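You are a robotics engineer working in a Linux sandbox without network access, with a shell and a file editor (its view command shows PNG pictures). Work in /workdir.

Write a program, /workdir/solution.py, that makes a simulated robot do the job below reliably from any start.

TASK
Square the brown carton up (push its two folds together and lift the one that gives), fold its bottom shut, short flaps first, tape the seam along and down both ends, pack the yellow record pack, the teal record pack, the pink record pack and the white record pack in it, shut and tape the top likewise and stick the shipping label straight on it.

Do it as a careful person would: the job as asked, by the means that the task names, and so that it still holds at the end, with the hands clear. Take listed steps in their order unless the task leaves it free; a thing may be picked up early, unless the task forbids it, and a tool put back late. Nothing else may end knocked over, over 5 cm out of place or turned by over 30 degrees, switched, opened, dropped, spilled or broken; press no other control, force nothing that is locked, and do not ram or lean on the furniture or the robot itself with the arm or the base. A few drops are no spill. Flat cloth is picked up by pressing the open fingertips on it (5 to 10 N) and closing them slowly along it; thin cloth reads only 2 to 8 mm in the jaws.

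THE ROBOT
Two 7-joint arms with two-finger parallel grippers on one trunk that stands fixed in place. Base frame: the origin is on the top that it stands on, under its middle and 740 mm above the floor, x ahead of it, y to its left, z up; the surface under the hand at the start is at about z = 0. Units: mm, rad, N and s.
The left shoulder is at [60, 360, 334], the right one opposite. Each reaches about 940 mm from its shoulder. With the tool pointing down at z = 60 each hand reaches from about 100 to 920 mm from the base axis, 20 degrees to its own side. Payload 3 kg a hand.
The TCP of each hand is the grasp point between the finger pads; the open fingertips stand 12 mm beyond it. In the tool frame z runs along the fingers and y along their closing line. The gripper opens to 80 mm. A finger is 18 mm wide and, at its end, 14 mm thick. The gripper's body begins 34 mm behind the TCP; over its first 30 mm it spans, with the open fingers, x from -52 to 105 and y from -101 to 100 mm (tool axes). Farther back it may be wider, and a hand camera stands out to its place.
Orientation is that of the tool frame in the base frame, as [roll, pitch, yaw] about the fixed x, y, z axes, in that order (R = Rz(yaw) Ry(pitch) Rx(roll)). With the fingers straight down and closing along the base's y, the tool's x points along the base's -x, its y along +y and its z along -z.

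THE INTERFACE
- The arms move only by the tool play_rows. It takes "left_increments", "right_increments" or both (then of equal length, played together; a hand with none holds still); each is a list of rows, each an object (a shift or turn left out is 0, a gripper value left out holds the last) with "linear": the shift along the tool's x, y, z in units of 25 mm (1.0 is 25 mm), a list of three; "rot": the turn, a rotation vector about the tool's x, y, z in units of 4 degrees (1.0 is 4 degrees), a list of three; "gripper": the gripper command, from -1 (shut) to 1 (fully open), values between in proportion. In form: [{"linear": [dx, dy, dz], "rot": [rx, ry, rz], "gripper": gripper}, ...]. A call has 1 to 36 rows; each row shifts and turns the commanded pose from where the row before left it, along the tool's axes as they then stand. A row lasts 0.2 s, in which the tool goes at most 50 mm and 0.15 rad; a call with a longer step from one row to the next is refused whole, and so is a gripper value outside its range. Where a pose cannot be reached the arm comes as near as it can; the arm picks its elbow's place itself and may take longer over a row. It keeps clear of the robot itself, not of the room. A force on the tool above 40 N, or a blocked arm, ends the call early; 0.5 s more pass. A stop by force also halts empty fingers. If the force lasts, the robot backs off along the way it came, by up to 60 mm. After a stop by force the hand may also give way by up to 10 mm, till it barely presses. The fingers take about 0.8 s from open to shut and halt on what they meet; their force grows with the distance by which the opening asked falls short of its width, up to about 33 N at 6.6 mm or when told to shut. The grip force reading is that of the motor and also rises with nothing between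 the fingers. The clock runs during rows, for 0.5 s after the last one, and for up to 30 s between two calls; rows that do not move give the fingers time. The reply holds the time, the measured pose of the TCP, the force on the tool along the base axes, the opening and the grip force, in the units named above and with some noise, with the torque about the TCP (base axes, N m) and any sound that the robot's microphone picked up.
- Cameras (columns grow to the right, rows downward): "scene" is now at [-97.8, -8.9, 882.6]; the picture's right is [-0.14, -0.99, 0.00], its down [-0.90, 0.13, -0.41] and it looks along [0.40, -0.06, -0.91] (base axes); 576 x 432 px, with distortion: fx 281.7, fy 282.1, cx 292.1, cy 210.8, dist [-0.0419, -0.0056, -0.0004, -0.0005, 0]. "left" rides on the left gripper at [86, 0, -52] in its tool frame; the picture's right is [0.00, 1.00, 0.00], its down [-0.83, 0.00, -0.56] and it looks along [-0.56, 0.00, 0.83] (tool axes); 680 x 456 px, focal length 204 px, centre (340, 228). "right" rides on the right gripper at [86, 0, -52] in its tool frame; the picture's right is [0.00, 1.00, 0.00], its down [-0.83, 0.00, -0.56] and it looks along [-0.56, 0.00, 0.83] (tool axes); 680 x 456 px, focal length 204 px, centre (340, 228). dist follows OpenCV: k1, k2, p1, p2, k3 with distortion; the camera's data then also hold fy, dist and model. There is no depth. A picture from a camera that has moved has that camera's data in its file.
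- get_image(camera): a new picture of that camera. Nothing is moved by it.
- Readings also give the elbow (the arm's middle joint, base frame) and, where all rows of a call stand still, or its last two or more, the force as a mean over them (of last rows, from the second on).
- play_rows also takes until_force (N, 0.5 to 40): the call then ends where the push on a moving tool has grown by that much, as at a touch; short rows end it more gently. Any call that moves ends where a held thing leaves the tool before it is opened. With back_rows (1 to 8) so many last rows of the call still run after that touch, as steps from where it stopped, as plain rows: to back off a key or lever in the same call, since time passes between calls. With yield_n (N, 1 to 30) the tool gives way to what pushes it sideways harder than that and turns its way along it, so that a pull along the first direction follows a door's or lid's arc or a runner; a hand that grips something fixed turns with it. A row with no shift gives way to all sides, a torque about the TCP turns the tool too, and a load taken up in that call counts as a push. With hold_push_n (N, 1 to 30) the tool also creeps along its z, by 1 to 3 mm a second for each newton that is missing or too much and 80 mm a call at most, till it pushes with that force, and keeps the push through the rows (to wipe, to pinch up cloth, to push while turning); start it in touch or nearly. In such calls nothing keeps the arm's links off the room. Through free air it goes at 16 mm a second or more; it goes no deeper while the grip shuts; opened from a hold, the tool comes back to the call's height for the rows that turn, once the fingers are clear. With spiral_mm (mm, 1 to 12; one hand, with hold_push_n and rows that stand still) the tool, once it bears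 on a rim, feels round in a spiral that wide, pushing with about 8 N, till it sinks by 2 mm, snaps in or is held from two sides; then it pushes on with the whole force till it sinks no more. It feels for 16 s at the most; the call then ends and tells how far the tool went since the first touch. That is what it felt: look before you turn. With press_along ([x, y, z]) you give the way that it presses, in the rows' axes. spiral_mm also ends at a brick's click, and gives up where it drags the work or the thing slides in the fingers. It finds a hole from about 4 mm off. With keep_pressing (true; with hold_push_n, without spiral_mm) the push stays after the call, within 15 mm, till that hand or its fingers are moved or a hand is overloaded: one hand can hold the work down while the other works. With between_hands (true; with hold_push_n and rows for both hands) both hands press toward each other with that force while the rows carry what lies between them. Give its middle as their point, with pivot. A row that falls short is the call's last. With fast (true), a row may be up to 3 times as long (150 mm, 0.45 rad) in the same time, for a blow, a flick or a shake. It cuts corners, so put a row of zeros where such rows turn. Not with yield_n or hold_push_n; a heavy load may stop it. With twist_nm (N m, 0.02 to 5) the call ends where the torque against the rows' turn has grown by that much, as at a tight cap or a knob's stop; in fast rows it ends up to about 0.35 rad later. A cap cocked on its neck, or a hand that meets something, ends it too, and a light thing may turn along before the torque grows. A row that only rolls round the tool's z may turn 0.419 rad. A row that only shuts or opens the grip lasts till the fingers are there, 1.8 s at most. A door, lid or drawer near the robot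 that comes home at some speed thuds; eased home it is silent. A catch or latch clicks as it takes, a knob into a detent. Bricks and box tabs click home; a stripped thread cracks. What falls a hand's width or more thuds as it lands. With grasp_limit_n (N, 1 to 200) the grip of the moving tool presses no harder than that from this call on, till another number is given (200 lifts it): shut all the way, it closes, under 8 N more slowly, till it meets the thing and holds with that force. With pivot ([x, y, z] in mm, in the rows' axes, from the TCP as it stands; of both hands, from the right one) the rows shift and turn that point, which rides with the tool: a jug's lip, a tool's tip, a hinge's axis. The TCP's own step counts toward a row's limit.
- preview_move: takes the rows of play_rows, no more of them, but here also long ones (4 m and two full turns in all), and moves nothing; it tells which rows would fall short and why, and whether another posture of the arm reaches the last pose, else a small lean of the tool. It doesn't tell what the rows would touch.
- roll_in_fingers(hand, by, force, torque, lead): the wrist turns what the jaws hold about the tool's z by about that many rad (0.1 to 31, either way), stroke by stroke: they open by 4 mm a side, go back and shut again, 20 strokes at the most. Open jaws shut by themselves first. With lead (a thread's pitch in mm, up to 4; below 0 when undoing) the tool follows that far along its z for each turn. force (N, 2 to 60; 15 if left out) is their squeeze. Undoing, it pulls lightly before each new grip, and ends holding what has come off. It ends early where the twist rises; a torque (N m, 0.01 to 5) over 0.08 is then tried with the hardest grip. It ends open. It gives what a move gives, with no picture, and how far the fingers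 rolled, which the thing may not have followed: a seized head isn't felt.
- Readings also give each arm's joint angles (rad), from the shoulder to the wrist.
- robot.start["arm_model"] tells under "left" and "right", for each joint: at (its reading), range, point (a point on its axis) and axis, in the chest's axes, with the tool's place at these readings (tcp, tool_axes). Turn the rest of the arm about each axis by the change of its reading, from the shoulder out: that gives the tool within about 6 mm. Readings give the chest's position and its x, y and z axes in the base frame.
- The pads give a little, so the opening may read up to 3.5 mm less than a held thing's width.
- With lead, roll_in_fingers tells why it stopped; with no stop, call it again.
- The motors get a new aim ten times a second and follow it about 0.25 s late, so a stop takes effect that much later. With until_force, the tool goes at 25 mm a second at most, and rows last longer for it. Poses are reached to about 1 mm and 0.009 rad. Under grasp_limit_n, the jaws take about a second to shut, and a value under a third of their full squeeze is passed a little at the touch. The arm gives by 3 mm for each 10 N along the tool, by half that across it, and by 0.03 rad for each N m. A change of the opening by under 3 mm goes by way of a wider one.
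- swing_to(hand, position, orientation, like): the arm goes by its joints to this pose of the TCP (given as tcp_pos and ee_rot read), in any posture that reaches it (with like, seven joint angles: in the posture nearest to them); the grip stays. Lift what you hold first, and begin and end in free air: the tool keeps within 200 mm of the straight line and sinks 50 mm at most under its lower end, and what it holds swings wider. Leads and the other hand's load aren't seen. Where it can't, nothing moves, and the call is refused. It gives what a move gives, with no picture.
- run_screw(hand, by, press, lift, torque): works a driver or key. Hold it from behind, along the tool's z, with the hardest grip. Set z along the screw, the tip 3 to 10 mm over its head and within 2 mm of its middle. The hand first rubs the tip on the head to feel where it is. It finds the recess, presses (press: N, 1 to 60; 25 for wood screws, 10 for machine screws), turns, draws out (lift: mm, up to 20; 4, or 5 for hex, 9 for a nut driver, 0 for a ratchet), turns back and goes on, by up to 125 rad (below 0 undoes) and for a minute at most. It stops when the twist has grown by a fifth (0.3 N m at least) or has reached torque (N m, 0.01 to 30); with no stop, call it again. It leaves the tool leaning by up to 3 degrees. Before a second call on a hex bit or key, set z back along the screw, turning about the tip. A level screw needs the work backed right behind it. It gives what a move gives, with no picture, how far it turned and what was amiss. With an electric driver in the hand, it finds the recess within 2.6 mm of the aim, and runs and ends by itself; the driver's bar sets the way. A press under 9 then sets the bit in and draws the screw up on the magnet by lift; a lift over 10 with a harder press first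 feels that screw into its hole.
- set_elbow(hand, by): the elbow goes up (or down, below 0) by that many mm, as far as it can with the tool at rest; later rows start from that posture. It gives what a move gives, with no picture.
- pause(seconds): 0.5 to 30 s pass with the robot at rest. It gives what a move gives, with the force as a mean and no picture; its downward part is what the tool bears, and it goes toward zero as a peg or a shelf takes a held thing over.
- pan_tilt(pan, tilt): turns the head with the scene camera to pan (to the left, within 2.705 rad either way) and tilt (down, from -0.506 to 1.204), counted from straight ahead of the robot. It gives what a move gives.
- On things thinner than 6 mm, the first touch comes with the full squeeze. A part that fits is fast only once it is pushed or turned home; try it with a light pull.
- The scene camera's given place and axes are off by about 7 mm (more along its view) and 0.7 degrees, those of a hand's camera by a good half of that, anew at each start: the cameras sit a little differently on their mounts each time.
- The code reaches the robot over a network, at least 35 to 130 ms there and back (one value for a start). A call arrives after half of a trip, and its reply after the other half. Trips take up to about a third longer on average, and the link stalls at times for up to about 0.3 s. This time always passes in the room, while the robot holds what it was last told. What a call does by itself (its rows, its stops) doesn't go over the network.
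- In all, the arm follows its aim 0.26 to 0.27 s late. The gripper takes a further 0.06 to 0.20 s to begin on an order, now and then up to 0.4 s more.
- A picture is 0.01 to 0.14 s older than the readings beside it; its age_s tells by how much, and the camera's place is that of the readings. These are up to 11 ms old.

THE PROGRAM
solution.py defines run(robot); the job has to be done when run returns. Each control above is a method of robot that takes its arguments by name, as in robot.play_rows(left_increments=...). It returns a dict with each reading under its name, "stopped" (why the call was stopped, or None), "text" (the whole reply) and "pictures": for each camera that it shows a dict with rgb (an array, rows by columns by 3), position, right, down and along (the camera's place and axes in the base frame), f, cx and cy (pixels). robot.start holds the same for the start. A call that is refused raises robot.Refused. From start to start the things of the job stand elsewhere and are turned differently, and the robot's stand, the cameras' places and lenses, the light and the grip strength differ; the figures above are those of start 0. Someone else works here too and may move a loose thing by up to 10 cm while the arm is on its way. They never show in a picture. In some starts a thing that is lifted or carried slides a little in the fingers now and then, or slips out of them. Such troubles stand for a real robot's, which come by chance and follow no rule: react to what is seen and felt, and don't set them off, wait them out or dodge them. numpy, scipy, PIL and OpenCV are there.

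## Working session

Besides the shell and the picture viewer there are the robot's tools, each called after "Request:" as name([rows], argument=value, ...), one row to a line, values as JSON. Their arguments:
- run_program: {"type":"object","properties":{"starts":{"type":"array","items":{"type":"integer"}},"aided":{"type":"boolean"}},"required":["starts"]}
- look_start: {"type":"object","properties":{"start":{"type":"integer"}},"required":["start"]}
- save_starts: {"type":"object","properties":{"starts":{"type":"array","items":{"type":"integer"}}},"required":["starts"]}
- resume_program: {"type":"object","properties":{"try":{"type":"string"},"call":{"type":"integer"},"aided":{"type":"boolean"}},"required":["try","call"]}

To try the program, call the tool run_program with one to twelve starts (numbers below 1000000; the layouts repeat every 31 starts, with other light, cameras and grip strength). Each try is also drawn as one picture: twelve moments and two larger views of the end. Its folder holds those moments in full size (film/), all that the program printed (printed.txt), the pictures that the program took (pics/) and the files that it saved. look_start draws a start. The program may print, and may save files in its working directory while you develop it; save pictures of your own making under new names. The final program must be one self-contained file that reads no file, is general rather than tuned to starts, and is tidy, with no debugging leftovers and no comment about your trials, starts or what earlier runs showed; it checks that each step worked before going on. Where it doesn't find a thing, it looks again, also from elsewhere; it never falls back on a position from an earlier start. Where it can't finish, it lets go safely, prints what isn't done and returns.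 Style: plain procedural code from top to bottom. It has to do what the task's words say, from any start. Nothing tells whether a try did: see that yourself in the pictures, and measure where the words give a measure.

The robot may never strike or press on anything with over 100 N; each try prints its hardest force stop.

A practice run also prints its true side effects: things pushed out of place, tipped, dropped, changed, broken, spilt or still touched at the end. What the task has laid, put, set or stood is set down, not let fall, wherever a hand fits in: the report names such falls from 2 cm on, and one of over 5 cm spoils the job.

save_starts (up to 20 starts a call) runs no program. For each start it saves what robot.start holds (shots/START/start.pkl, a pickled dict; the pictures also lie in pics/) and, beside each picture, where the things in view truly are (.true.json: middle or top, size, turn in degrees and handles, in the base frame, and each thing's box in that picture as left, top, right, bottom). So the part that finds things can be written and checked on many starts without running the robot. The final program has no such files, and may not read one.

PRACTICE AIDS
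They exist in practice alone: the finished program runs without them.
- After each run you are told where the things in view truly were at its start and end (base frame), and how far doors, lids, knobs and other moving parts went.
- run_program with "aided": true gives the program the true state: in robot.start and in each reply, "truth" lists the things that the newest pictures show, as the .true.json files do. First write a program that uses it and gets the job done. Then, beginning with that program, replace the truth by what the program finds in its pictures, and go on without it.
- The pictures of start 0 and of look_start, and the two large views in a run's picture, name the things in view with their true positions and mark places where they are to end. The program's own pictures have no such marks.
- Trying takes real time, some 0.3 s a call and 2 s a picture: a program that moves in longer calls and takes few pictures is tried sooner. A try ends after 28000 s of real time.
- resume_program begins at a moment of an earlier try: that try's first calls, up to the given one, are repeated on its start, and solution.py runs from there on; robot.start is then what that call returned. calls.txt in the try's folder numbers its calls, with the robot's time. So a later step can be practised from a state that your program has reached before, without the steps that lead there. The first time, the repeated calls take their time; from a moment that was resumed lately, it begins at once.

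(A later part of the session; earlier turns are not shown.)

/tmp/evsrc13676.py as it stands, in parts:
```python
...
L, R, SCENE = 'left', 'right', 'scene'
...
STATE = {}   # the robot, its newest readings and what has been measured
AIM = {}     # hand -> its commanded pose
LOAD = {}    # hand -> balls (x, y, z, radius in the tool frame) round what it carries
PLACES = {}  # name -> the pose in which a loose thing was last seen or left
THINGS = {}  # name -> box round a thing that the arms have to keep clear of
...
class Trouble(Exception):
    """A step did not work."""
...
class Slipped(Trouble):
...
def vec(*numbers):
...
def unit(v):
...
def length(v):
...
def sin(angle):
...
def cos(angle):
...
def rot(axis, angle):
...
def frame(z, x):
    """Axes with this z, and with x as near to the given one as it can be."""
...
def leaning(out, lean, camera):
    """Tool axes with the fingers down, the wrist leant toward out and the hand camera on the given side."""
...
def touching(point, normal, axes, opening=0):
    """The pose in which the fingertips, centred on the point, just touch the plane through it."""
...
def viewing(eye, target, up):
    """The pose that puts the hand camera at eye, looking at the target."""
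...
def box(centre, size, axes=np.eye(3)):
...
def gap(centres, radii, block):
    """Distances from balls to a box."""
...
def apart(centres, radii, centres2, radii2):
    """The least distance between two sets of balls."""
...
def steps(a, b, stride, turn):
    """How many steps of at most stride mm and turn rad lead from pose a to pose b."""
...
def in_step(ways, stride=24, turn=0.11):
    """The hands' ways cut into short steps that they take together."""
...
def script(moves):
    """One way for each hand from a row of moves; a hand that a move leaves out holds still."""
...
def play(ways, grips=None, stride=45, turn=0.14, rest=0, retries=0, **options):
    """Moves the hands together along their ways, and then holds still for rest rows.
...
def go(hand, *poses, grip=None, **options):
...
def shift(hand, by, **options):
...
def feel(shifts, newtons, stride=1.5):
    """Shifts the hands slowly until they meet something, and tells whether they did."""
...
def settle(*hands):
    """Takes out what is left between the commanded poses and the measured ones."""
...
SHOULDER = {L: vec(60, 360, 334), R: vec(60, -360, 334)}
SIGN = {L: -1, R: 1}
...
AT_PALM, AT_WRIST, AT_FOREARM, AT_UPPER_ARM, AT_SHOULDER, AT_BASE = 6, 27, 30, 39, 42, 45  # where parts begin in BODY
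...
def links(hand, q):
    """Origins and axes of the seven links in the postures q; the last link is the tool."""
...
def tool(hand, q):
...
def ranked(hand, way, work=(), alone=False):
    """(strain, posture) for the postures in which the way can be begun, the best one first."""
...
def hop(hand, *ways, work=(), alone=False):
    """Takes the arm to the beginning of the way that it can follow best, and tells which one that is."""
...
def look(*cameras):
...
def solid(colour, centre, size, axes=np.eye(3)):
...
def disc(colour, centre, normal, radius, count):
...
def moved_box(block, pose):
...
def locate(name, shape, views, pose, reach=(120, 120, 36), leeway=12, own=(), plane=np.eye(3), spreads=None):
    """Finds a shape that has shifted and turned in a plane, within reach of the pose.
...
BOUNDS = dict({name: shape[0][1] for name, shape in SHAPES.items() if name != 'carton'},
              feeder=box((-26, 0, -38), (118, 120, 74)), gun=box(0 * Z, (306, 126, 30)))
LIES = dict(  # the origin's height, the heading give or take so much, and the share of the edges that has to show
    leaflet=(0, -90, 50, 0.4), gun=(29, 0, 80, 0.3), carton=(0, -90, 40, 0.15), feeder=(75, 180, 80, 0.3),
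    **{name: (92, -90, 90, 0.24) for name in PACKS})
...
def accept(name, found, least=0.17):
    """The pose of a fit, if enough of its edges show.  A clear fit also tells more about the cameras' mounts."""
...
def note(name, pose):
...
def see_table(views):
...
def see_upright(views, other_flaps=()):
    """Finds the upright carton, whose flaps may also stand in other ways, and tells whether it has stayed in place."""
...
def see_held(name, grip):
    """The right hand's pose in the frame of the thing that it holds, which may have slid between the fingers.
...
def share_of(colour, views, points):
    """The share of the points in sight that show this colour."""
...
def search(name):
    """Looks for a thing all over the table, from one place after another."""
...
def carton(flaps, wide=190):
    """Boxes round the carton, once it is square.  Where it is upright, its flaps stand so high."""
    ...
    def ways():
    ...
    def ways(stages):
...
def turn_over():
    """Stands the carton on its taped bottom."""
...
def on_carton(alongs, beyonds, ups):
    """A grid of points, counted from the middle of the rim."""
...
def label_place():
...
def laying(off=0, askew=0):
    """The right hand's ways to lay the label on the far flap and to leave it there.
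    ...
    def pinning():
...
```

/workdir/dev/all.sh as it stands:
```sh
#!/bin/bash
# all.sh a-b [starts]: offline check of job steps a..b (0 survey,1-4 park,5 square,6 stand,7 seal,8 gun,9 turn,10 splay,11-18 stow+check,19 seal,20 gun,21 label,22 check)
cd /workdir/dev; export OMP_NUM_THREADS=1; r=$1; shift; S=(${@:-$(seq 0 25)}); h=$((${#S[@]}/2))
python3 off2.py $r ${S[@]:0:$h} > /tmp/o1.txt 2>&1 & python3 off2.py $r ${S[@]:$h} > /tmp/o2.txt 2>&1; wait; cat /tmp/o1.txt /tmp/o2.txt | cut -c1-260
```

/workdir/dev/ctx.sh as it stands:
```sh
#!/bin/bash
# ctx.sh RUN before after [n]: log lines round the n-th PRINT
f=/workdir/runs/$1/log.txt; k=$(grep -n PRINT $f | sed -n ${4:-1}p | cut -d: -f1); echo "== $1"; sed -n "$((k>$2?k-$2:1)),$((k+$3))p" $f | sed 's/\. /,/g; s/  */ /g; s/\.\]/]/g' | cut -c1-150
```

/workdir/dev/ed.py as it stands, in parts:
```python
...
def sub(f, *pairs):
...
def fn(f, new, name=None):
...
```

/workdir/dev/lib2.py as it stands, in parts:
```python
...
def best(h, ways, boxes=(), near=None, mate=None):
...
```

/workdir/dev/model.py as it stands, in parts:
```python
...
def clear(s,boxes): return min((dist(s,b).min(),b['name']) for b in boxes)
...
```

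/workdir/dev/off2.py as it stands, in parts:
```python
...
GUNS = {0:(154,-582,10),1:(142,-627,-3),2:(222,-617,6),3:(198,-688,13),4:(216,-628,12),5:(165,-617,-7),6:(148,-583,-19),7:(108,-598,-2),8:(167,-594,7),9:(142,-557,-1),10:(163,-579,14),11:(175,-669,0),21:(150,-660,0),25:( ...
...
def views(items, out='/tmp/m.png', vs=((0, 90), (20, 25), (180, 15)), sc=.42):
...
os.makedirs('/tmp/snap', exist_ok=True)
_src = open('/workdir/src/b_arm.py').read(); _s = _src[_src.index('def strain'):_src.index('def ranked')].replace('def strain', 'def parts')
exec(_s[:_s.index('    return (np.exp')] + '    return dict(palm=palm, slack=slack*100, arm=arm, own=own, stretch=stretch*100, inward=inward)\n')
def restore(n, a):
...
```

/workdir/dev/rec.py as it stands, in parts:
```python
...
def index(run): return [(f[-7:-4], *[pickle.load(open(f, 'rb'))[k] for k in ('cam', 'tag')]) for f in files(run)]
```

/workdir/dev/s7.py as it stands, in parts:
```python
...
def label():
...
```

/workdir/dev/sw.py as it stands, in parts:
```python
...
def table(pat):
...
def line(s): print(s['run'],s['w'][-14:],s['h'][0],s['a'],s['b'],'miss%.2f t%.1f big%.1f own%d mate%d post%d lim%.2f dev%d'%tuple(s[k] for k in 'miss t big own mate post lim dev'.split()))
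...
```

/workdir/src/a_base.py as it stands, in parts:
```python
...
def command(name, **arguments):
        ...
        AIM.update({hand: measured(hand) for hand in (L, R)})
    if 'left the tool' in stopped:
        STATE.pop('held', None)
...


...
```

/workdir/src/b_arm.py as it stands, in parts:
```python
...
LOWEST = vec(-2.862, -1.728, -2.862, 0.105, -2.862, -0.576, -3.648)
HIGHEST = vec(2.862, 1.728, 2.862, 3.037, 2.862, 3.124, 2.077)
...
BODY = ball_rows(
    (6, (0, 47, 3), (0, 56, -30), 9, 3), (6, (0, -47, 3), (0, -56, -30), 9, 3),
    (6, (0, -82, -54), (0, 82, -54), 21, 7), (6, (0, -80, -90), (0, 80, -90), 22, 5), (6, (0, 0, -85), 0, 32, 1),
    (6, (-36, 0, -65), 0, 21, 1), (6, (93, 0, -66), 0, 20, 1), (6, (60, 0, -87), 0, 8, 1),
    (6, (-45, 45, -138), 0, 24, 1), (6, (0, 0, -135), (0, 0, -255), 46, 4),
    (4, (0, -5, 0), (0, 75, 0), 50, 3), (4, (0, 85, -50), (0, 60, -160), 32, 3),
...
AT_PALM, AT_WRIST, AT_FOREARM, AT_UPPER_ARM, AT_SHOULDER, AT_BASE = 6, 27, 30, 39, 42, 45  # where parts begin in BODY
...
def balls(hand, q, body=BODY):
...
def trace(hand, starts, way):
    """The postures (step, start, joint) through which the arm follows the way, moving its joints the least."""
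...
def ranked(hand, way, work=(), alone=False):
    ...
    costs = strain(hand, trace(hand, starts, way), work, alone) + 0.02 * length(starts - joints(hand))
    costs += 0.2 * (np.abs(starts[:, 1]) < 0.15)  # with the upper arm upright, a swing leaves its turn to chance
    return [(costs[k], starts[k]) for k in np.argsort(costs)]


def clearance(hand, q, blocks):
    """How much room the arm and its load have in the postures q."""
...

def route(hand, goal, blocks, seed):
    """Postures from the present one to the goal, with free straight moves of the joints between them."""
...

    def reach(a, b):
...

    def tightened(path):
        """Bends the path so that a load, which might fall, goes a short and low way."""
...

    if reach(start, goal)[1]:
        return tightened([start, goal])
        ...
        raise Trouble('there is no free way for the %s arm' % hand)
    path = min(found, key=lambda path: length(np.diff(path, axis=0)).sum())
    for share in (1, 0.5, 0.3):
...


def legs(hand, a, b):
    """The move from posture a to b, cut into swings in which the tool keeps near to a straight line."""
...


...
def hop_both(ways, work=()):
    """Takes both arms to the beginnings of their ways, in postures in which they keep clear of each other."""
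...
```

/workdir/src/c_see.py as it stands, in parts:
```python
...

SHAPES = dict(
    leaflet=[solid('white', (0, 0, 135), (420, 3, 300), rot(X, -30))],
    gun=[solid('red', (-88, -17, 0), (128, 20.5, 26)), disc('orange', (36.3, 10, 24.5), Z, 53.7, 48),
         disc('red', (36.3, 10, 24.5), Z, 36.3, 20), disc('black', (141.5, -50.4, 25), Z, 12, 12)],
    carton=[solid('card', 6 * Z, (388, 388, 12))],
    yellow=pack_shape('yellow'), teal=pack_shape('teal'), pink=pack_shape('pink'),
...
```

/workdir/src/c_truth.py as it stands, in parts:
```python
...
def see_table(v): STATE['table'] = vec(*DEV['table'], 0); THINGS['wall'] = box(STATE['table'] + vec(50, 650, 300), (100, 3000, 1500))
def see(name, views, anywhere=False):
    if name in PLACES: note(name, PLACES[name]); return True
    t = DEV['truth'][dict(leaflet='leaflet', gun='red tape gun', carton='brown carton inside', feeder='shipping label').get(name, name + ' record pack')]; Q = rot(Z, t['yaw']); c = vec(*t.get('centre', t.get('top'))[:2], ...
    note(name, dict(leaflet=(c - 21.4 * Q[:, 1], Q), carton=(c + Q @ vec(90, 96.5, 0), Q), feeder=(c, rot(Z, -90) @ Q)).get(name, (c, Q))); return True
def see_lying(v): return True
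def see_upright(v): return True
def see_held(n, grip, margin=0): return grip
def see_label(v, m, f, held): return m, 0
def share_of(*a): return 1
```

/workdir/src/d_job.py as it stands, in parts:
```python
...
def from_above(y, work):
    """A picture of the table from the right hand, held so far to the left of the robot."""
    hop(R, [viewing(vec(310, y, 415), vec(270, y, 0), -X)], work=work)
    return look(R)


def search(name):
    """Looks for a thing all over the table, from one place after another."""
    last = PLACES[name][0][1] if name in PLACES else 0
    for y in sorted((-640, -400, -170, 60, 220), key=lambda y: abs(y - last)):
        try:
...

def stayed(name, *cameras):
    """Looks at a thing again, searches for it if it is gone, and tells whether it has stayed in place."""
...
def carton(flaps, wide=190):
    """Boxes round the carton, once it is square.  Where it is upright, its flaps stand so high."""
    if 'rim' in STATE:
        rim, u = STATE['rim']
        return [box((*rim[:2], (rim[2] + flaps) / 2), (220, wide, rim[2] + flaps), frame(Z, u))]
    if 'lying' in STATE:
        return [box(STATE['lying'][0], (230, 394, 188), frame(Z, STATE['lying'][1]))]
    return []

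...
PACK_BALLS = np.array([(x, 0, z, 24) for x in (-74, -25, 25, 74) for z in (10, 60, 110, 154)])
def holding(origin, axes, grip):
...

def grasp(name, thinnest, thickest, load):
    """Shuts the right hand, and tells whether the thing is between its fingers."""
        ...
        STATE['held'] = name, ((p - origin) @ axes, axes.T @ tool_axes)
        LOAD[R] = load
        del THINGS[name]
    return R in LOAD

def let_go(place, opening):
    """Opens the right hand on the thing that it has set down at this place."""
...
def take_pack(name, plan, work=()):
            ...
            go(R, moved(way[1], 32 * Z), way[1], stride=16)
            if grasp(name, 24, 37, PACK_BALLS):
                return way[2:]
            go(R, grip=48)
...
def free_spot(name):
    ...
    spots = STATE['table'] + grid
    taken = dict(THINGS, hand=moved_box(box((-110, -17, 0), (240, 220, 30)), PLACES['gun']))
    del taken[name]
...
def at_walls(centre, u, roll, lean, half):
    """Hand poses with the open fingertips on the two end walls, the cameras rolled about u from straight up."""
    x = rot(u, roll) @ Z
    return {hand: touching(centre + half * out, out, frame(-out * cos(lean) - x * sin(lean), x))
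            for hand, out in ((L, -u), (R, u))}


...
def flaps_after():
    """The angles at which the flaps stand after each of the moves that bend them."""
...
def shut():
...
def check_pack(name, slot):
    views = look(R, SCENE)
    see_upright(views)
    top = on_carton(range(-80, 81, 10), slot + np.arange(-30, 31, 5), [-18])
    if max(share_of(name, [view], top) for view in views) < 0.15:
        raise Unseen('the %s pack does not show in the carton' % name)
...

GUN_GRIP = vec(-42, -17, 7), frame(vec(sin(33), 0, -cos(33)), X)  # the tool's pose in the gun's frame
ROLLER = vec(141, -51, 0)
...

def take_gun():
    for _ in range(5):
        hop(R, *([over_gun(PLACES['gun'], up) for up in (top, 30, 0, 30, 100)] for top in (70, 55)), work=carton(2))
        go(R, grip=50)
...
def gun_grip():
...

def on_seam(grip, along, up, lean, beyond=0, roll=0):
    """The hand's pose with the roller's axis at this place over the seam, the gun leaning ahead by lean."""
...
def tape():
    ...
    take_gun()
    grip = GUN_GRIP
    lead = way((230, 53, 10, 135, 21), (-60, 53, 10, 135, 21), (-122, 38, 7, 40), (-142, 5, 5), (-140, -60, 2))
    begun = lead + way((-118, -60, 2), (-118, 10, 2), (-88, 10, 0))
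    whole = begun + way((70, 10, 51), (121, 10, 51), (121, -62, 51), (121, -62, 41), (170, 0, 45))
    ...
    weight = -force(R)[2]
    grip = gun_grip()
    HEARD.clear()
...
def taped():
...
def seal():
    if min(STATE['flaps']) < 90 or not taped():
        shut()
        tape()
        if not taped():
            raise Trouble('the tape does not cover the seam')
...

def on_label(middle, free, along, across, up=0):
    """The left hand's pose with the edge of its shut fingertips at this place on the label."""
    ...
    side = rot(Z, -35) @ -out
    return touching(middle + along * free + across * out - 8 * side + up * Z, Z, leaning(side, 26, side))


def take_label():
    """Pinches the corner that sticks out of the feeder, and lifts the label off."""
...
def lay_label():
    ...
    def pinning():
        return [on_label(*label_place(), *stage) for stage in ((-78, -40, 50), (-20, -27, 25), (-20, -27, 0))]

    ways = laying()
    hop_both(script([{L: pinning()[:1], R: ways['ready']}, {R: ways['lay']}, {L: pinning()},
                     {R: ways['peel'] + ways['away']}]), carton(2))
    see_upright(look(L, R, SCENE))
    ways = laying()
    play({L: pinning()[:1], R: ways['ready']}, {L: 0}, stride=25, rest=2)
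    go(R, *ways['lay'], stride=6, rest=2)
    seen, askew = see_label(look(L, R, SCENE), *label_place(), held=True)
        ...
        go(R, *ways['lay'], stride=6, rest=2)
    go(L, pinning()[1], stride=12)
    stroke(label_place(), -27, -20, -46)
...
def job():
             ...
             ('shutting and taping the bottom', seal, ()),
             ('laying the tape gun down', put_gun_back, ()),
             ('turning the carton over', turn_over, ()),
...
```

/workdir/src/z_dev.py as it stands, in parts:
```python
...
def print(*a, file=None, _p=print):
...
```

```bash
cd /workdir/dev; OMP_NUM_THREADS=1 python sw.py '073*' .35 | sed 's/  */ /g; s/mate[0-9]* //' | cut -c9- | head -30; grep STOP ../runs/073_start25/log.txt | cut -c1-20,135-330
```

```text
61 26 16 6 21 10 1]
[ 0.2 -1. 0.2 2.5 0.4 1.4 0.7] [ 0.3 -1.2 0.2 2.5 0.6 1.5 0.9] miss0.52 t1.7 big0.3 own176 post138 lim0.49 dev3
[ 0.6 -1.2 -0.4 2.1 0.3 1.3 0.7] [ 0.8 -1.2 -0.6 1.8 0. 1.2 0.5] miss0.58 t1.6 big0.3 own321 post219 lim0.57 dev5
[ 0.3 -1.2 -0.4 2.2 -1.1 1.5 -1.5] [ 0.3 -1.2 -0.6 2.1 -1.1 1.3 -1.9] miss0.45 t1.7 big0.3 own286 post212 lim0.51 dev2
[-0.2 -1. -0.6 2.2 -0.7 1. -2.1] [ 0.3 -1.2 -0.8 2.1 -1.1 1.1 -2.2] miss0.46 t1.3 big0.4 own304 post211 lim0.48 dev20
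[-0.1 -0.9 -0.8 2.1 -0.7 0.8 -2.4] [ 0.3 -1.3 -1. 2. -1.2 0.9 -2.5] miss0.61 t1.6 big0.5 own313 post211 lim0.46 dev21
[ 0.1 -1. -1.2 1.9 -0.8 0.4 -2.3] [-0.2 -1.4 -1.3 2. -0.7 0.7 -2.2] miss0.56 t1.7 big0.4 own329 post211 lim0.29 dev24
[-0.3 -1.1 -1.4 2. -0.2 0.5 -2.6] [-0.3 -1.1 -1.2 2.1 0.1 0.7 -2.2] miss0.35 t2.5 big0.4 own317 post217 lim0.58 dev4
[-0.4 -0.9 -1.2 2.1 0.5 0.8 -2.5] [-0.4 -1.2 -1. 2.3 0.4 0.9 -1.8] miss0.63 t1.6 big0.6 own284 post210 lim0.54 dev8
[-0.9 -0.6 -0.8 2.2 1. 1.3 -2.3] [-0.5 -1.2 -0.8 2.4 0.7 1.1 -1.5] miss0.46 t1.5 big0.8 own253 post150 lim0.49 dev11
[ 0.6 -1.3 -0.6 1.9 -0.1 2.7 -0.8] [ 0.2 -1.2 -0.6 1.8 -0.2 2.6 -1. ] miss0.50 t2.1 big0.4 own197 post211 lim0.50 dev6
[-0.2 -1. -0.6 1.8 -0.3 2.5 -1.5] [-0.2 -1.2 -0.6 1.7 -0.4 2.5 -1.3] miss0.63 t1.9 big0.3 own230 post216 lim0.52 dev5
[-0.3 -1.3 -0.7 2.5 -0.2 2.1 -1.9] [-0.1 -1.5 -0.7 2.3 -0.6 2.1 -1.7] miss0.37 t1.3 big0.4 own76 post213 lim0.20 dev2
[ 0. -1.1 -0.6 2.4 -1.1 1.4 -1.3] [-0.2 -1.3 -0.8 2.1 -1.3 1.3 -1.3] miss0.52 t1.9 big0.3 own214 post212 lim0.44 dev23
[-0.7 -0.9 -0.7 2.2 -0.7 0.9 -1.5] [-0.3 -1.5 -0.9 1.8 -1.4 1.3 -1.2] miss1.05 t1.8 big0.6 own296 post169 lim0.22 dev66
[-0.4 -0.9 -2.3 1.8 0.7 2. -2.2] [-0.4 -1. -2.6 1.8 0.9 2.3 -2.4] miss9.00 t-0.0 big0.3 own296 post208 lim0.27 dev2
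[ 0.6 -1.4 -0.9 1.8 -0.3 0.3 -0.8] [ 0.5 -1.6 -0.8 1.7 -0. 0.5 -0.5] miss1.19 t2.8 big0.4 own370 post218 lim0.15 dev4
[ 0.1 -0.9 -1.2 1.7 1.1 0.9 -1.1] [ 0.4 -0.9 -1.2 1.7 1. 0.9 -1.1] miss0.50 t1.6 big0.3 own375 post211 lim0.81 dev6
[ 0.2 -0.5 -1.5 1.6 1.5 1.2 -1.2] [ 0.6 -0.9 -1.3 1.7 0.8 0.9 -1.1] miss0.52 t1.3 big0.7 own375 post212 lim0.84 dev10
[ 0.2 -0.8 -2.3 2.1 0.2 -0.2 -0.6] [ 0.1 -0.7 -2.4 2.4 -0.3 -0.2 -0.4] miss0.37 t1.5 big0.5 own224 post211 lim0.35 dev6
[-0.4 -1.2 -1.4 1.9 -0. 1.1 -0.4] [-0. -1.3 -1.4 1.8 -0. 0.9 -0.1] miss0.37 t1.5 big0.3 own365 post212 lim0.39 dev5
[-0. -1.1 -1.6 1.8 0.4 1. -0.3] [ 0.3 -1.4 -1.4 1.7 0. 0.7 0.2] miss0.49 t1.5 big0.5 own372 post211 lim0.30 dev4
[ 0.3 -1.1 -1.6 1.6 0.5 0.8 -0.1] [ 0.4 -1.2 -1.4 1.7 0.2 0.7 -0.4] miss0.56 t2.4 big0.3 own377 post213 lim0.54 dev5
[ 0.4 -0.8 -1.7 1.6 0.8 0.9 -0.7] [ 0.5 -1.3 -1.2 1.7 -0.1 0.7 -0.7] miss0.78 t1.4 big0.9 own377 post215 lim0.47 dev31
[ 0.4 -0.8 -1.4 1.6 0.7 0.8 -1.1] [ 0.6 -1.3 -1. 1.7 -0.4 0.6 -0.9] miss0.71 t1.3 big1.1 own373 post214 lim0.41 dev32
[ 0.4 -1. -1.1 1.7 0.3 0.6 -1.4] [ 0.7 -1.4 -0.8 1.7 -0.7 0.6 -1.2] miss0.63 t2.2 big1.0 own366 post215 lim0.34 dev23
[ 0.6 -1.1 -1.2 2.1 0.2 0.2 -1.7] [ 0.6 -1.3 -1.2 2.1 0. 0.4 -1.7] miss0.52 t1.3 big0.2 own323 post222 lim0.45 dev2
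[ 0.5 -1. -1.2 2.1 0.5 0.5 -2. ] [ 0.6 -1.4 -1.3 2.1 -0.2 0.7 -1.6] miss0.64 t1.1 big0.8 own314 post219 lim0.31 dev8
[ 0.7 -1.3 -1.3 2.4 1.2 1.5 -1.4] [ 0.8 -1.6 -1.2 2.5 1.5 1.8 -1. ] miss0.47 t1.8 big0.4 own214 post225 lim0.14 dev15
[ 0.5 -1.1 -1.3 2.3 1.3 2.2 -1.1] [ 0.4 -1.2 -1.2 2.2 0.9 2.4 -0.7] miss0.43 t1.5 big0.4 own193 post215 lim0.48 dev5
#96 144 sw  STOP sto
#173 264 sw  STOP st
#184 279 sw  STOP st
```

```bash
cd /workdir/dev; grep STOP ../runs/073_start25/log.txt | cut -c1-160 | head -1; OMP_NUM_THREADS=1 python - <<'E' | sed 's/  */ /g'
import sys; sys.path.insert(0,'/workdir/dev')
from sw import *
T=table('073*')
for k in (96,173,184): s=T[k-1]; line(s); print(tool(R,s['e'])[0],tool(R,s['e'])[1][:,2])
T=[s for s in table('07[23]*') if s['h']==R]
im=np.full((400,1200,3),255,np.uint8)
for s in T:
    e=links(R,s['b'])[0][3]-SHOULDER[R]; col=(0,0,0) if s['miss']>8 else (0,0,255) if s['miss']>.3 else (0,180,255) if s['miss']>.12 else (0,170,0); b=s['b']
    cv2.circle(im,(int(200-e[1]*.55),int(200-e[0]*.55)),3,col,-1); cv2.circle(im,(int(600+b[2]*60),int(200-b[1]*100)),3,col,-1); cv2.circle(im,(int(1000+b[0]*60),int(200-b[1]*100)),3,col,-1)
cv2.imwrite('/tmp/m.png',im)
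E
```

```text
#96 144 sw  STOP stopped (right hand): the force on the tool passed its limit at 40 N (the readings are from after the stop); t 
25 sw r [ 0.2 -1. -2.3 1.3 -0.8 0.1 0.1] [ 0.2 -1.2 -2.3 1.5 -0.8 0.1 0.3] miss0.02 t1.9 big0.2 own372 mate511 post212 lim0.52 dev10
[ -408.9 -1000.3 104.2] [-0.1 -0.7 -0.7]
25 sw r [-0.1 -1.1 -2. 1.5 0.4 0.3 -0.6] [-0. -1.3 -2.1 1.7 0.4 0.3 -0.8] miss0.01 t2.0 big0.3 own377 mate514 post212 lim0.46 dev6
[-417.5 -956.5 123.4] [ 0.2 -0.9 -0.4]
25 sw r [ 0.1 -0.7 -2.2 2. 0.3 0.6 0. ] [ 0.3 -0.8 -2.5 2. 0.3 0.5 -0.3] miss0.00 t1.3 big0.3 own358 mate513 post211 lim0.41 dev2
[-249.4 -901.8 62.5] [ 0.4 -0.4 -0.8]
```

View /tmp/m.png

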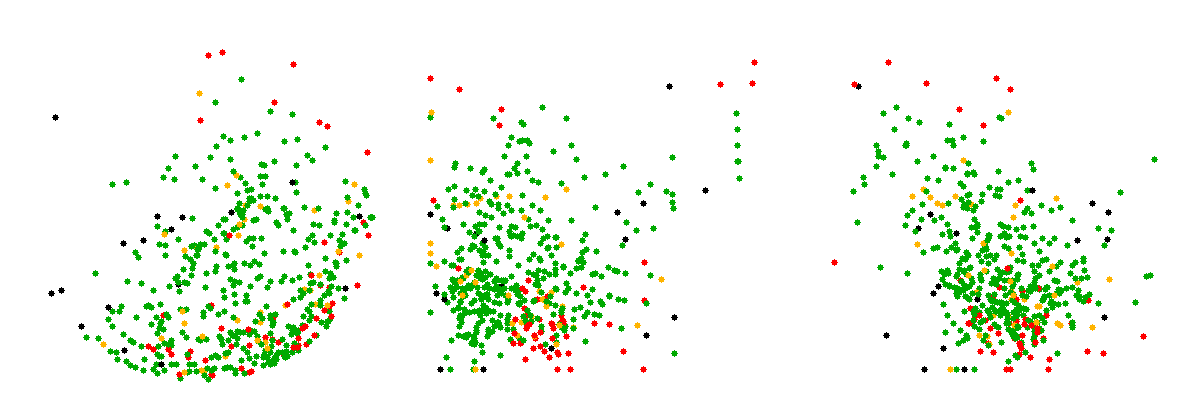

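```bash
cd /workdir/dev
python - <<'E'
from ed import *
s=open('/workdir/src/b_arm.py').read()
a=s.index('    def tightened(path):'); b=s.index('    if reach(start, goal)[1]:')
s=s[:a]+'''    def eased(path):
        path = [start] + [q for a, b in zip(path, path[1:])
                          for q in np.linspace(a, b, int(length(b - a) / 1.6) + 2)[1:]]
        for scatter in np.linspace(0.25, 0.05, 16 if hand in LOAD else 6):
            for k in range(1, len(path) - 1):
                before, now, after = path[k - 1:k + 2]
                tries = np.vstack([now, random.normal(now, scatter, (80, 7))])
                path[k] = next((tries[n] for n in np.argsort(detour(hand, before, tries, after, blocks))[:5]
                                if n == 0 or reach(tries[n], before)[1] and reach(tries[n], after)[1]), now)
        return path

'''+s[b:]
s=s.replace('tightened(','eased(')
a=s.index('    path = min(found, key'); b=s.index('def legs')
s=s[:a]+'''    return eased(min(found, key=lambda path: length(np.diff(path, axis=0)).sum()))


'''+s[b:]
s=s.replace('def route(hand','''def detour(hand, before, tries, after, blocks):
    """For each of the postures tried, how bad it is to pass through it between two others.

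    A load might fall, so its way should be short and low.  A swing may miss an awkward posture.
    """
    q = np.vstack([np.linspace(before, tries, 5), np.linspace(tries, after, 5)])
    p, axes = tool(hand, q)
    p = p + axes @ LOAD.get(hand, np.zeros((1, 4)))[:, :3].mean(0)
    way = (length(np.diff(p, axis=0)) * (1 + p[1:, :, 2] / 300)).sum(0) * (1 if hand in LOAD else 0.4)
    awkward = ((0.45 - np.minimum(tries - LOWEST, HIGHEST - tries)).clip(0) ** 2).sum(1) * 10
    awkward += (np.abs(tries[:, 1]) - 0.7).clip(0) + np.exp(-clearance(hand, tries, blocks) / 40)
    return way + 80 * (length(tries - before) ** 2 + length(tries - after) ** 2) + 500 * awkward


def route(hand''')
open('/workdir/src/b_arm.py','w').write(s)
E
cat > /tmp/t.py <<'E'
import sys; A=sys.argv[1:]; sys.argv=["x"]
exec(open('/workdir/dev/off2.py').read())
def on_label(middle, free, along, across, up=0, less=0):
    out = np.cross(Z, free); side = rot(Z, AZ) @ -out
    return touching(middle + along * free + across * out - 8 * side + up * Z, Z, leaning(side, LEAN-less, side))
def take_best(options,work):
    c,g,_=min(options,key=lambda o:o[0]); RES[:]=c,g
RES=[]
for n in A:
  for AZ,LEAN in ((-35,26),(-35,20),(-35,14),(-20,20),(-20,14),(-50,20),(-50,14)):
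    restore(int(n),22); ways=laying(); pin=[on_label(*label_place(), *s) for s in ((-78,-35,50,12),(-20,-27,25),(-20,-27,0),(-46,-27,0),(-25,-18,0))]
    W=script([{L: pin[:1], R: ways['ready']}, {R: ways['lay']}, {L: pin},{R: ways['peel'] + ways['away']}])
    hop_both(W, carton(2)); W=in_step(W); T={h:trace(h,RES[1][h],W[h]) for h in (L,R)}
    B={h:balls(h,T[h],BODY[AT_PALM:AT_SHOULDER]) for h in T}
    print(n,AZ,LEAN,'c%.2f'%RES[0],RES[1][L].round(1),'q4 %.2f'%T[L][...,3].max(),'gap%d'%apart(*B[L],*B[R]).min(),{k:int(v[0]) for k,v in parts(L,T[L],carton(2),True).items() if k in('slack','arm','own')})
E
export OMP_NUM_THREADS=1; python /tmp/t.py 25 > /tmp/a1 & python /tmp/t.py 7 > /tmp/a2; wait; cat /tmp/a1 /tmp/a2 | sed "s/  */ /g; s/[{}':,]//g"
```

```text
25 -35 26 c0.52 [-1.5 1.1 2.2 2.8 -1.1 1.1 0.9] q4 2.89 gap12 slack 14 arm 179 own 89
25 -35 20 c0.70 [-0. -0.8 0.8 2.8 0.7 0.9 -0.4] q4 2.89 gap3 slack 14 arm 96 own 62
25 -35 14 c1.13 [ 0. -0.7 0.7 2.7 0.5 1. -0.3] q4 2.86 gap-5 slack 18 arm 112 own 94
25 -20 20 c0.75 [-0. -0.8 0.8 2.8 0.6 0.9 -0.1] q4 2.89 gap2 slack 14 arm 89 own 67
25 -20 14 c1.32 [ 0.1 -0.7 0.7 2.8 0.5 1. 0. ] q4 2.86 gap-6 slack 17 arm 113 own 103
25 -50 20 c0.74 [-0. -0.8 0.8 2.8 0.7 0.9 -0.7] q4 2.89 gap7 slack 15 arm 109 own 65
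25 -50 14 c1.15 [ 0. -0.7 0.7 2.7 0.5 1. -0.5] q4 2.85 gap0 slack 18 arm 124 own 97
7 -35 26 c0.72 [-1.3 1.3 2.1 2.9 -1.2 1.4 1. ] q4 2.96 gap12 slack 7 arm 162 own 66
7 -35 20 c0.85 [-1.3 1.3 2.1 2.8 -1.1 1.4 1. ] q4 2.90 gap3 slack 13 arm 161 own 83
7 -35 14 c1.25 [ 0. -0.8 0.8 2.8 0.6 1.1 -0.3] q4 2.90 gap-5 slack 13 arm 96 own 64
7 -20 20 c0.89 [-1.3 1.2 2.2 2.8 -1. 1.3 1.2] q4 2.89 gap2 slack 14 arm 162 own 91
7 -20 14 c1.43 [ 0. -0.9 0.8 2.8 0.7 1.1 -0.1] q4 2.89 gap-6 slack 14 arm 87 own 65
7 -50 20 c0.89 [-1.2 1.4 2.1 2.8 -1.1 1.5 0.8] q4 2.91 gap7 slack 13 arm 160 own 80
7 -50 14 c1.26 [ 0. -0.9 0.8 2.8 0.7 1.1 -0.6] q4 2.90 gap0 slack 13 arm 99 own 63
```

```bash
cd /workdir/dev; python - <<'E'
from ed import *
sub('d_job','def on_label(middle, free, along, across, up=0):','def on_label(middle, free, along, across, up=0, lean=26):',
 'leaning(side, 26, side))\n\n\ndef take_label','leaning(side, lean, side))\n\n\ndef take_label',
'''        return [on_label(*label_place(), *stage) for stage in ((-78, -40, 50), (-20, -27, 25), (-20, -27, 0))]

    ways = laying()
    hop_both(script([{L: pinning()[:1], R: ways['ready']}, {R: ways['lay']}, {L: pinning()},
                     {R: ways['peel'] + ways['away']}]), carton(2))
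    see_upright(look(L, R, SCENE))
    ways = laying()
    play({L: pinning()[:1], R: ways['ready']}, {L: 0}, stride=25, rest=2)
''','''        stages = (-78, -25, 130, 6), (-78, -35, 50, 14), (-20, -27, 25), (-20, -27), (-46, -27), (-25, -18)
        return [on_label(*label_place(), *stage) for stage in stages]

    if share_of('white', look(SCENE), on_carton(range(-50, 51, 10), range(15, 80, 10), [2])) > 0.5:
        return LOAD.clear()
    ways = laying()
    hop_both(script([{L: pinning()[:2], R: ways['ready'] * 2}, {R: ways['lay']}, {L: pinning()[2:]},
                     {R: ways['peel'] + ways['away']}]), carton(2))
    see_upright(look(L, R, SCENE))
    ways = laying()
    play({L: pinning()[1:2], R: ways['ready']}, {L: 0}, stride=25, rest=2)
''','go(L, pinning()[1], stride=12)','go(L, pinning()[2], stride=12)')
sub('b_arm','''    costs += 0.2 * (np.abs(starts[:, 1]) < 0.15)  # with the upper arm upright, a swing leaves its turn to chance
''','''    slant = np.abs(starts[:, 1])  # with the upper arm upright or low, a swing leaves the posture to chance
    costs += 0.2 * (slant < 0.15) + 0.1 * (slant - 0.9).clip(0)
''')
E
grep -n "take_gun/grasp" -B5 -A16 ../runs/070_start113/log.txt | head -22 | sed 's/  */ /g' | cut -c1-235;  ./ctx.sh 070_start113 0 14 | grep -v "see#.* 12\.\|4[5-9]\.\]"
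```

```text
161-#219 441 tape/take_gun r(136,-556,81) F(0,0,0) w50 
162- see#220 gun [ 180. -508.] -4 sh51 [-0. -0. -0.]
163-#221 442 tape/take_gun r(134,-537,68) F(-1,2,0) w50 
164-#222 443 tape/take_gun/settle r(136,-538,66) F(1,0,-1) w50 
165-#223 444 tape/take_gun r(139,-526,40) F(0,1,0) w50 {'right hand out of reach, approached as far as the arm can': 'row 3 (row 3: the arm would meet the rob'}
166:#224 445 tape/take_gun/grasp r(139,-527,42) F(0,-2,4) w28 
167-#225 447 tape/take_gun r(131,-597,114) F(0,-1,-5) w22 
168- COST 0.51 tape
169- REFUSED tape it found no way there; nothing moved
170-#226 455 tape r(296,-506,231) F(0,1,-5) w22 
171-#228 464 tape r(358,214,422) F(0,0,-4) w22 
172- see#229 gun [358. 214.] 74 sh40 [0. 1. 0.]
173- see#229 gun [359. 214.] 96 sh40 [ 1. -0. 1.]
174-#230 465 tape r(360,201,422) F(0,1,-4) w22 
175-#231 468 tape r(357,186,423) F(1,5,-4) w22 {'heard': 'rip'}
176-#232 473 tape r(353,168,493) F(1,0,2) w22 {'heard': 'rip, rip, rip'}
177-#233 476 tape l(235,69,326) F(0,0,0) w80 
178-#234 479 tape l(234,69,313) F(0,1,4) w80 
179-#235 480 tape/bear_down l(234,69,313) F(0,3,10) w80 
180-#236 484 tape r(324,33,491) F(0,1,4) w22 rB=90 {'heard': 'rip, rip'}
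181-#237 486 tape/bear_down r(323,33,492) F(0,0,1) w22 
182-#238 491 tape r(281,-173,449) F(0,0,0) w22 {'heard': 'rip, rip, rip'}
== 070_start113
PRINT Trouble in shutting and taping the bottom: a pose is out of reach
#188 381 retreat r(135,-528,52) F(0,0,-1) w50 {'right hand out of reach, approached as far as the arm can': 'row 1 (row 1: joint 4 at its end (1 is a'
#189 383 retreat l(292,53,387) F(0,0,0) w80 bB=52 fB=52 box(310,52,291 y-98) 
 see#194 carton [310, 52] -99 sh23 [-5,-4,-2,-0,54,-0, 0]
 see#194 carton [309, 51] -98 sh43 [-5,-5,-2, 0,87,51,51]
 see#194 carton [310, 51] -98 sh44 [-4,-4,-2, 0,90,50,90]
 see#194 carton [310, 52] -98 sh42 [-4,-4,-2, 0,90,90,90]
 see#194 carton [309, 51] -98 sh37 [-6,-4,-2, 0,86,-0,51]
 see#202 carton [310, 51] -98 sh25 [-0,-1, 1, 1,90,52,89]
#203 414 shut.change l(248,59,414) F(0,0,0) w80 r(425,-57,344) F(0,0,0) w0 
 see#206 carton [311, 51] -97 sh24 [ 0, 0, 0, 1,90,52,89]
#207 421 shut.again r(330,-51,313) F(1,0,6) w0 bB=90 
 see#210 carton [309, 53] -97 sh29 [-2, 2,-0,-0,90,54,91]
#211 428 shut.press l(309,66,314) F(0,1,5) w80 fB=90 
#212 431 shut.away r(350,-123,382) F(0,0,0) w0 
```

```bash
cd /workdir/dev; python - <<'E'
from ed import *
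s=open('/workdir/src/d_job.py').read()
a=s.index('GUN_GRIP = '); b=s.index('def on_seam')
s=s[:a]+'''def on_handle(along, up, pitch, spin=0):
    """A grip on the gun's handle, with the fingers pitched toward the roller."""
    return vec(along, -17, up), rot(Y, -pitch) @ frame(-Z, X) @ rot(Z, spin)


GUN_GRIP = on_handle(-42, 7, 33)
CARRYING_GRIPS = GUN_GRIP, on_handle(-42, 2, 10), on_handle(-42, 2, -15, 180)
TAIL_GRIPS = on_handle(-136, 0, 180), on_handle(-136, 0, 180, 180), on_handle(-136, 0, 155, 180)
ROLLER = vec(141, -51, 0)
GUN_BALLS = np.array([(138, -48, 15, 20), (138, -48, -15, 20), (105, -30, 0, 32), (-90, -17, 0, 20), (-140, -17, 0, 20)]
                     + [(36 + 26 * cos(a), 9 + 26 * sin(a), 0, 33) for a in range(0, 360, 60)])


def hold_gun(grip):
    STATE['held'] = 'gun', grip
    LOAD[R] = np.column_stack([(GUN_BALLS[:, :3] - grip[0]) @ grip[1], GUN_BALLS[:, 3]])


def cramped(place):
    """By how much the gun's handle lies too close to the base of the right arm."""
    return np.clip(235 - length((holding(*place, GUN_GRIP)[0] - SHOULDER[R])[:2]), 0, 38)


def over_gun(place, up, grip):
    """The hand's pose over the gun; it leans and keeps away from the arm's own base where the gun lies close to it."""
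    (p, axes), close = holding(*place, grip), cramped(place) / 40
    away = place[1][:, 1] * np.sign(place[1][:, 1] @ (p - SHOULDER[R]))
    outward = rot(np.cross(Z, away), 22 * close)
    return p + outward @ (up * Z + 0.6 * close * max(up - 30, 0) * away), outward @ axes


def take_gun(grips, lift=100, **options):
    """Lifts the tape gun with the one of these grips that suits the arm best."""
    def way(grip, *ups):
        return [over_gun(PLACES['gun'], up, grip) for up in ups]

    def clear(p, axes):
        return gap(p + BODY[:AT_FOREARM, 1:4] @ axes.T, BODY[:AT_FOREARM, 4], *carton(92)).min() > 5

    for _ in range(5):
        choices = [(grip, top) for grip in grips for top in (70, 55) if clear(*way(grip, 0)[0])]
        grip, _ = choices[hop(R, *(way(*choice, 30, 0, 30, lift) for choice in choices), work=carton(60))]
        go(R, grip=50)
        if not stayed('gun', R):
            continue
        go(R, *way(grip, 35))
        settle(R)
        go(R, *way(grip, 0), stride=12, retries=1)
        if grasp('gun', 15, 30):
            hold_gun((STATE['held'][1][0] * (X + Z) + grip[0] * Y, grip[1]))
            return go(R, *way(grip, 30, lift), stride=25, **options)
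        go(R, *way(grip, 70), grip=50)
    raise Trouble('the tape gun cannot be gripped')


def gun_place():
    """Where the gun lay at first, or a little farther from the arm's base."""
    origin, axes = STATE.setdefault('gun place', PLACES['gun'])
    return origin - cramped((origin, axes)) * Y, axes


def turn_gun_over():
    """Lifts the gun by its tail, which swivels in a light grip till the gun hangs, and lays it on its other side."""
    def way(origin, axes):
        nose = origin + axes @ vec(150, -17, 0)
        return [(nose + up * Z - 286 * axes @ rot(Y, slope) @ X, axes @ on_handle(0, 0, pitch, spin)[1])
                for slope, up, pitch in ((65, 30, 30), (65, 0, 30), (45, 0, 20), (25, 0, 10), (0, 1, 0), (0, 80, 0))]

    take_gun(TAIL_GRIPS, 310, grasp_limit_n=9)
    spin = 0 if STATE['held'][1][1][1, 1] < 0 else 180
    go(R, (AIM[R][0], frame(-Z, AIM[R][1][:, 0])), rest=3)
    go(R, grip=0, rest=3, grasp_limit_n=200)
    hold_gun(on_handle(-136, 0, 95, spin))
    origin, axes = gun_place()
    places = [(vec(origin[0], min(origin[1], -640), 29), rot(Z, turn) @ axes) for turn in (0, 180)]
    place = places[hop(R, *(way(*place) for place in places), work=carton(92))]
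    go(R, *way(*place)[:-1], stride=12, rest=2, retries=1)
    let_go(place, 50)
    shift(R, 80 * Z)


def lay_gun(place):
    """Lays the tape gun down at this place, unless it lies there already."""
    if R not in LOAD:
        if steps(place, PLACES['gun'], 15, 0.3) == 1:
            return
        if PLACES['gun'][1][2, 2] < 0:
            turn_gun_over()
        take_gun(CARRYING_GRIPS)
    grip = STATE['held'][1]
    hop(R, [over_gun(place, up, grip) for up in (90, 30, 0, 30, 70)], work=carton(92))
    go(R, over_gun(place, 25, see_held('gun', grip)), stride=15)
    if not feel({R: -35 * Z}, 2.5, 1):
        raise Trouble('the tape gun does not meet the table')
    let_go(place, 50)
    go(R, over_gun(place, 30, grip), over_gun(place, 75, grip), stride=20)
    see('gun', look(R))


def put_gun_back():
    lay_gun(gun_place())


def put_gun_aside():
    """Lays the gun in the table's corner, because the hand needs its place to get at the label."""
    lay_gun((STATE['table'] + vec(-180, 75, 29), np.eye(3)))


'''+s[b:]
open('/workdir/src/d_job.py','w').write(s)
sub('d_job','def grasp(name, thinnest, thickest, load):','def grasp(name, thinnest, thickest):',
'''        LOAD[R] = load
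        del THINGS[name]
    return R in LOAD''','''        del THINGS[name]
    return 'held' in STATE''',
'''            if grasp(name, 24, 37, PACK_BALLS):
''','''            if grasp(name, 24, 37):
                LOAD[R] = PACK_BALLS
''','''    take_gun()
    grip = GUN_GRIP
''','''    grip = GUN_GRIP
    take_gun([grip])
''','grip = gun_grip()','grip = see_held(*STATE[\'held\'])',
'''not taped():
        shut()
''','''not taped():
        put_gun_back()
        shut()
''',
'''    views = look(R, SCENE)
    see_upright(views)
    return share_of('orange', views[1:], on_carton(range(-100, 101, 10), (-5, 5), [2])) > 0.7
''','''    views = look(R, SCENE)
    see_upright(views)
    return share_of('orange', views[1:], on_carton(range(-100, 101, 10), (-5, 5), [2])) > 0.7
''',
'''        if 'rim' in STATE:
            see_upright(look(SCENE), flaps_after().values())
''','''        if 'rim' in STATE:
            sprung = [flaps for flaps in flaps_after().values() if flaps[0] < 90]
            if STATE['flaps'] > sprung[-1] and not taped():
                STATE['flaps'] = sprung[-1]
            see_upright(look(SCENE), [flaps for flaps in sprung if flaps > STATE['flaps']][:1])
''',
'''    x = rot(u, roll) @ Z
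    return {hand: touching(centre + half * out, out, frame(-out * cos(lean) - x * sin(lean), x))
            for hand, out in ((L, -u), (R, u))}
''','''    facing = u if abs(roll) < 90 else -Y  # with one finger above the other, the hands need not face the walls squarely
    x = rot(facing, roll) @ Z
    return {hand: touching(centre + half * side * u, side * u, frame(-side * facing * cos(lean) - x * sin(lean), x))
            for hand, side in SIGN.items()}
''',
'''    hop(R, [viewing(vec(310, y, 415), vec(270, y, 0), -X)], work=work)
''','''    hop(R, [viewing(vec(310, y, 600 if 'rim' in STATE and y > -300 else 415), vec(270, y, 0), -X)], work=work)
''')
sub('a_base',"    if 'left the tool' in stopped:","    if LOAD and 'left the tool' in stopped:")
sub('c_see','''    gun=[solid('red', (-88, -17, 0), (128, 20.5, 26)), disc('orange', (36.3, 10, 24.5), Z, 53.7, 48),
         disc('red', (36.3, 10, 24.5), Z, 36.3, 20), disc('black', (141.5, -50.4, 25), Z, 12, 12)],
''','''    gun=[solid('red', (-88, -17, 0), (128, 20.5, 26))] + gun_side(Z) + gun_side(-Z),
''','''SHAPES = dict(
''','''def gun_side(out):
    roll, roller = vec(36.3, 10, 0) + 24.5 * out, vec(141.5, -50.4, 0) + 25 * out
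    return [disc('orange', roll, out, 53.7, 48), disc('red', roll, out, 36.3, 20), disc('black', roller, out, 12, 12)]


SHAPES = dict(
''')
fn('c_see','''
def see(name, views, anywhere=False):
    """Finds a thing near its last place or anywhere on the table, and tells whether it has stayed in place."""
    height, heading, turn, least = LIES[name]
    if not anywhere:
        poses, reach = [PLACES[name]], (120, 120, 30)
    elif name == 'gun' and name in PLACES:
        poses, reach = [(vec(300, -180, height), rot(X, side)) for side in (0, 180)], (320, 660, 180)
    else:
        poses, reach = [(vec(300, -180, height), rot(Z, heading))], (320, 620, turn)
    found = max((locate(name, lambda: SHAPES[name], views, pose, reach, leeway=12 if height else 17) for pose in poses),
                key=lambda found: found['share'])
    note(name, accept(name, found, least + 0.04 * anywhere))
    return found['stayed']
''')
sub('c_truth','def see_upright(v)','def see_upright(v, o=())')
E
time ./all.sh 0-24 25 7 20 18 13 9
```

```text
7 t995 cpu53 stand_up/carry/hop_both:c1.48 shut/hop_both:c1.03 | stand_up:r-leaflet=6 shut.over:r-leaflet=2 shut.hold:r-leaflet=2 shut.out:r-leaflet=4 shut.brace:r-leaflet=5 shut.rise:r-leaflet=4
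20 t1008 cpu57 tape/take_gun/hop:c1.19 tape/take_gun/hop:c1.19 | tape:limr=1 put_gun_back:limr=6
18 t1008 cpu48 put_gun_back/lay_gun/hop:c1.16 | put_gun_back:limr=0 turn_over:limr=2
13 t996 cpu56 | survey:l-wall=1
real	2m40.605s
user	5m1.707s
sys	0m9.596s
```

```bash
cd /workdir/dev; cat > /tmp/t.py <<'E'
import sys; A=sys.argv[1:]; sys.argv=["x"]
exec(open('/workdir/dev/off2.py').read())
for n in (20,18,19,14,9,6):
    restore(20,7); g=GUNS[n]; pl=vec(*g[:2],29),rot(Z,g[2]); c=cramped(pl); out=[]
    def cost(pl,grip):
        note('gun',pl); return min(ranked(R,[over_gun(pl,up,grip) for up in (top,30,0,30,100)])[0][0] for top in (70,55))
    for d,yaw in ((-Y,0),(-Y,12),(-Y,-12),(unit(vec(.4,-.9,0)),0),(unit(vec(-.4,-.9,0)),0),(unit(vec(-.4,-.9,0)),12)):
        out.append(cost((pl[0]+c*d,rot(Z,yaw*c/38)@pl[1]),GUN_GRIP))
    print(n,int(c),np.round(out,2).tolist(),'first',[round(float(cost(pl,g)),2) for g in CARRYING_GRIPS])
def take_best(options,work): raise Trouble('%.2f'%min(o[0] for o in options))
for n in (25,7,18):
    out=[]
    for yaw in (-16,-10,-5,0,5,10):
        restore(n,9); STATE['rim']=STATE['rim'][0],rot(Z,yaw)@-Y
        try: turn_over()
        except Trouble as e: out.append(str(e))
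    print(n,out)
E
OMP_NUM_THREADS=1 python /tmp/t.py
```

```text
20 38 [1.2, 1.43, 1.01, 0.58, 0.74, 0.63] first [1.91, 1.26, 0.53]
18 38 [0.65, 0.46, 1.09, 0.93, 0.47, 0.36] first [1.12, 0.9, 0.63]
19 37 [0.41, 0.9, 0.39, 0.37, 0.77, 1.07] first [0.57, 0.52, 0.49]
14 32 [1.07, 0.47, 1.12, 0.9, 0.51, 0.46] first [0.41, 0.37, 0.47]
9 18 [0.55, 0.92, 0.51, 0.51, 0.83, 1.13] first [0.75, 0.76, 0.46]
6 5 [0.37, 0.36, 0.37, 0.38, 1.24, 0.36] first [0.35, 0.24, 0.6]
25 ['0.39', '0.55', '0.35', '0.48', '0.38', '0.26']
7 ['0.96', '6.32', '0.53', '0.48', '0.51', '0.79']
18 ['0.40', '0.57', '0.38', '0.50', '0.41', '0.26']
```

```bash
cd /workdir/dev; python - <<'E'
from ed import *
fn('d_job','''
def handy_place():
    """Where the gun lay at first, or farther from the arm's base if need be."""
    origin, axes = STATE['gun place']
    return origin - 2 * cramped((origin, axes)) * Y, axes
''','gun_place')
fn('d_job','''
def put_gun_handy():
    lay_gun(handy_place())


def put_gun_back():
    lay_gun(STATE['gun place'])
''','put_gun_back')
sub('d_job','''    origin, axes = gun_place()
    places''','''    origin, axes = handy_place()
    places''','''    """Lays the tape gun down at this place, unless it lies there already."""
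''','''    """Lays the tape gun down at this place, unless it lies there already."""
    def way(grip):
        return [over_gun(place, up, grip) for up in (70, 30, 0, 30, 70)]

''','''        take_gun(CARRYING_GRIPS)
''','''        costs = [ranked(R, way(grip))[0][0] for grip in CARRYING_GRIPS]
        take_gun([grip for grip, cost in zip(CARRYING_GRIPS, costs) if cost < min(costs) + 0.3])
''','hop(R, [over_gun(place, up, grip) for up in (90, 30, 0, 30, 70)], work=carton(92))','hop(R, way(grip), work=carton(92))',
'go(R, over_gun(place, 30, grip), over_gun(place, 75, grip), stride=20)','go(R, *way(grip)[3:], stride=20)',
'''        put_gun_back()
        shut()''','''        put_gun_handy()
        shut()''',''''gun':
        put_gun_back()''',''''gun':
        put_gun_handy()''',"('laying the tape gun down', put_gun_back, ())","('laying the tape gun down', put_gun_handy, ())",
'''            search(name)
    see_table(views)
''','''            search(name)
    see_table(views)
    STATE['gun place'] = PLACES['gun']
''',
"taken = dict(THINGS, hand=moved_box(box((-110, -17, 0), (240, 220, 30)), PLACES['gun']))",
"taken = dict(THINGS, handy=moved_box(BOUNDS['gun'], handy_place()),\n                 hand=moved_box(box((-110, -17, 0), (240, 220, 30)), handy_place()))")
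E
cat > /tmp/t.py <<'E'
import sys; A=sys.argv[1:]; sys.argv=["x"]
exec(open('/workdir/dev/off2.py').read())
def hop_both(ways,work=()):
    ways=in_step(ways); out=[]
    for h in (L,R):
        c,q=ranked(h,ways[h],work,True)[0]; T=trace(h,q,ways[h]); s=np.minimum(T-LOWEST,HIGHEST-T)[:,0]
        out.append('%s %.2f %s j%d@%d/%d'%(h[0],c,[int(v[0]) for v in parts(h,T,work,True).values()][:4],s.min(0).argmin()+1,s.min(1).argmin(),len(s)))
    raise Trouble(' | '.join(out))
for yaw in (-14,-12,-10,-8,-6):
    restore(7,9); STATE['rim']=STATE['rim'][0],rot(Z,yaw)@-Y
    try: turn_over()
    except Trouble as e: print(yaw,e)
E
OMP_NUM_THREADS=1 python /tmp/t.py
```

```text
-14 l 0.11 [21, 17, 113, 65] j7@45/60 | r 0.64 [19, 4, 42, 49] j4@0/60
-12 l 0.11 [20, 17, 114, 65] j7@45/60 | r 0.49 [19, 4, 45, 50] j4@0/60
-10 l 0.12 [20, 17, 115, 64] j7@45/60 | r 6.20 [19, 5, -19, 52] j4@0/60
-8 l 0.12 [20, 16, 117, 58] j7@45/60 | r 0.30 [19, 8, 45, 61] j4@0/60
-6 l 0.13 [20, 16, 119, 52] j7@45/60 | r 0.43 [19, 10, 39, 68] j7@45/60
```

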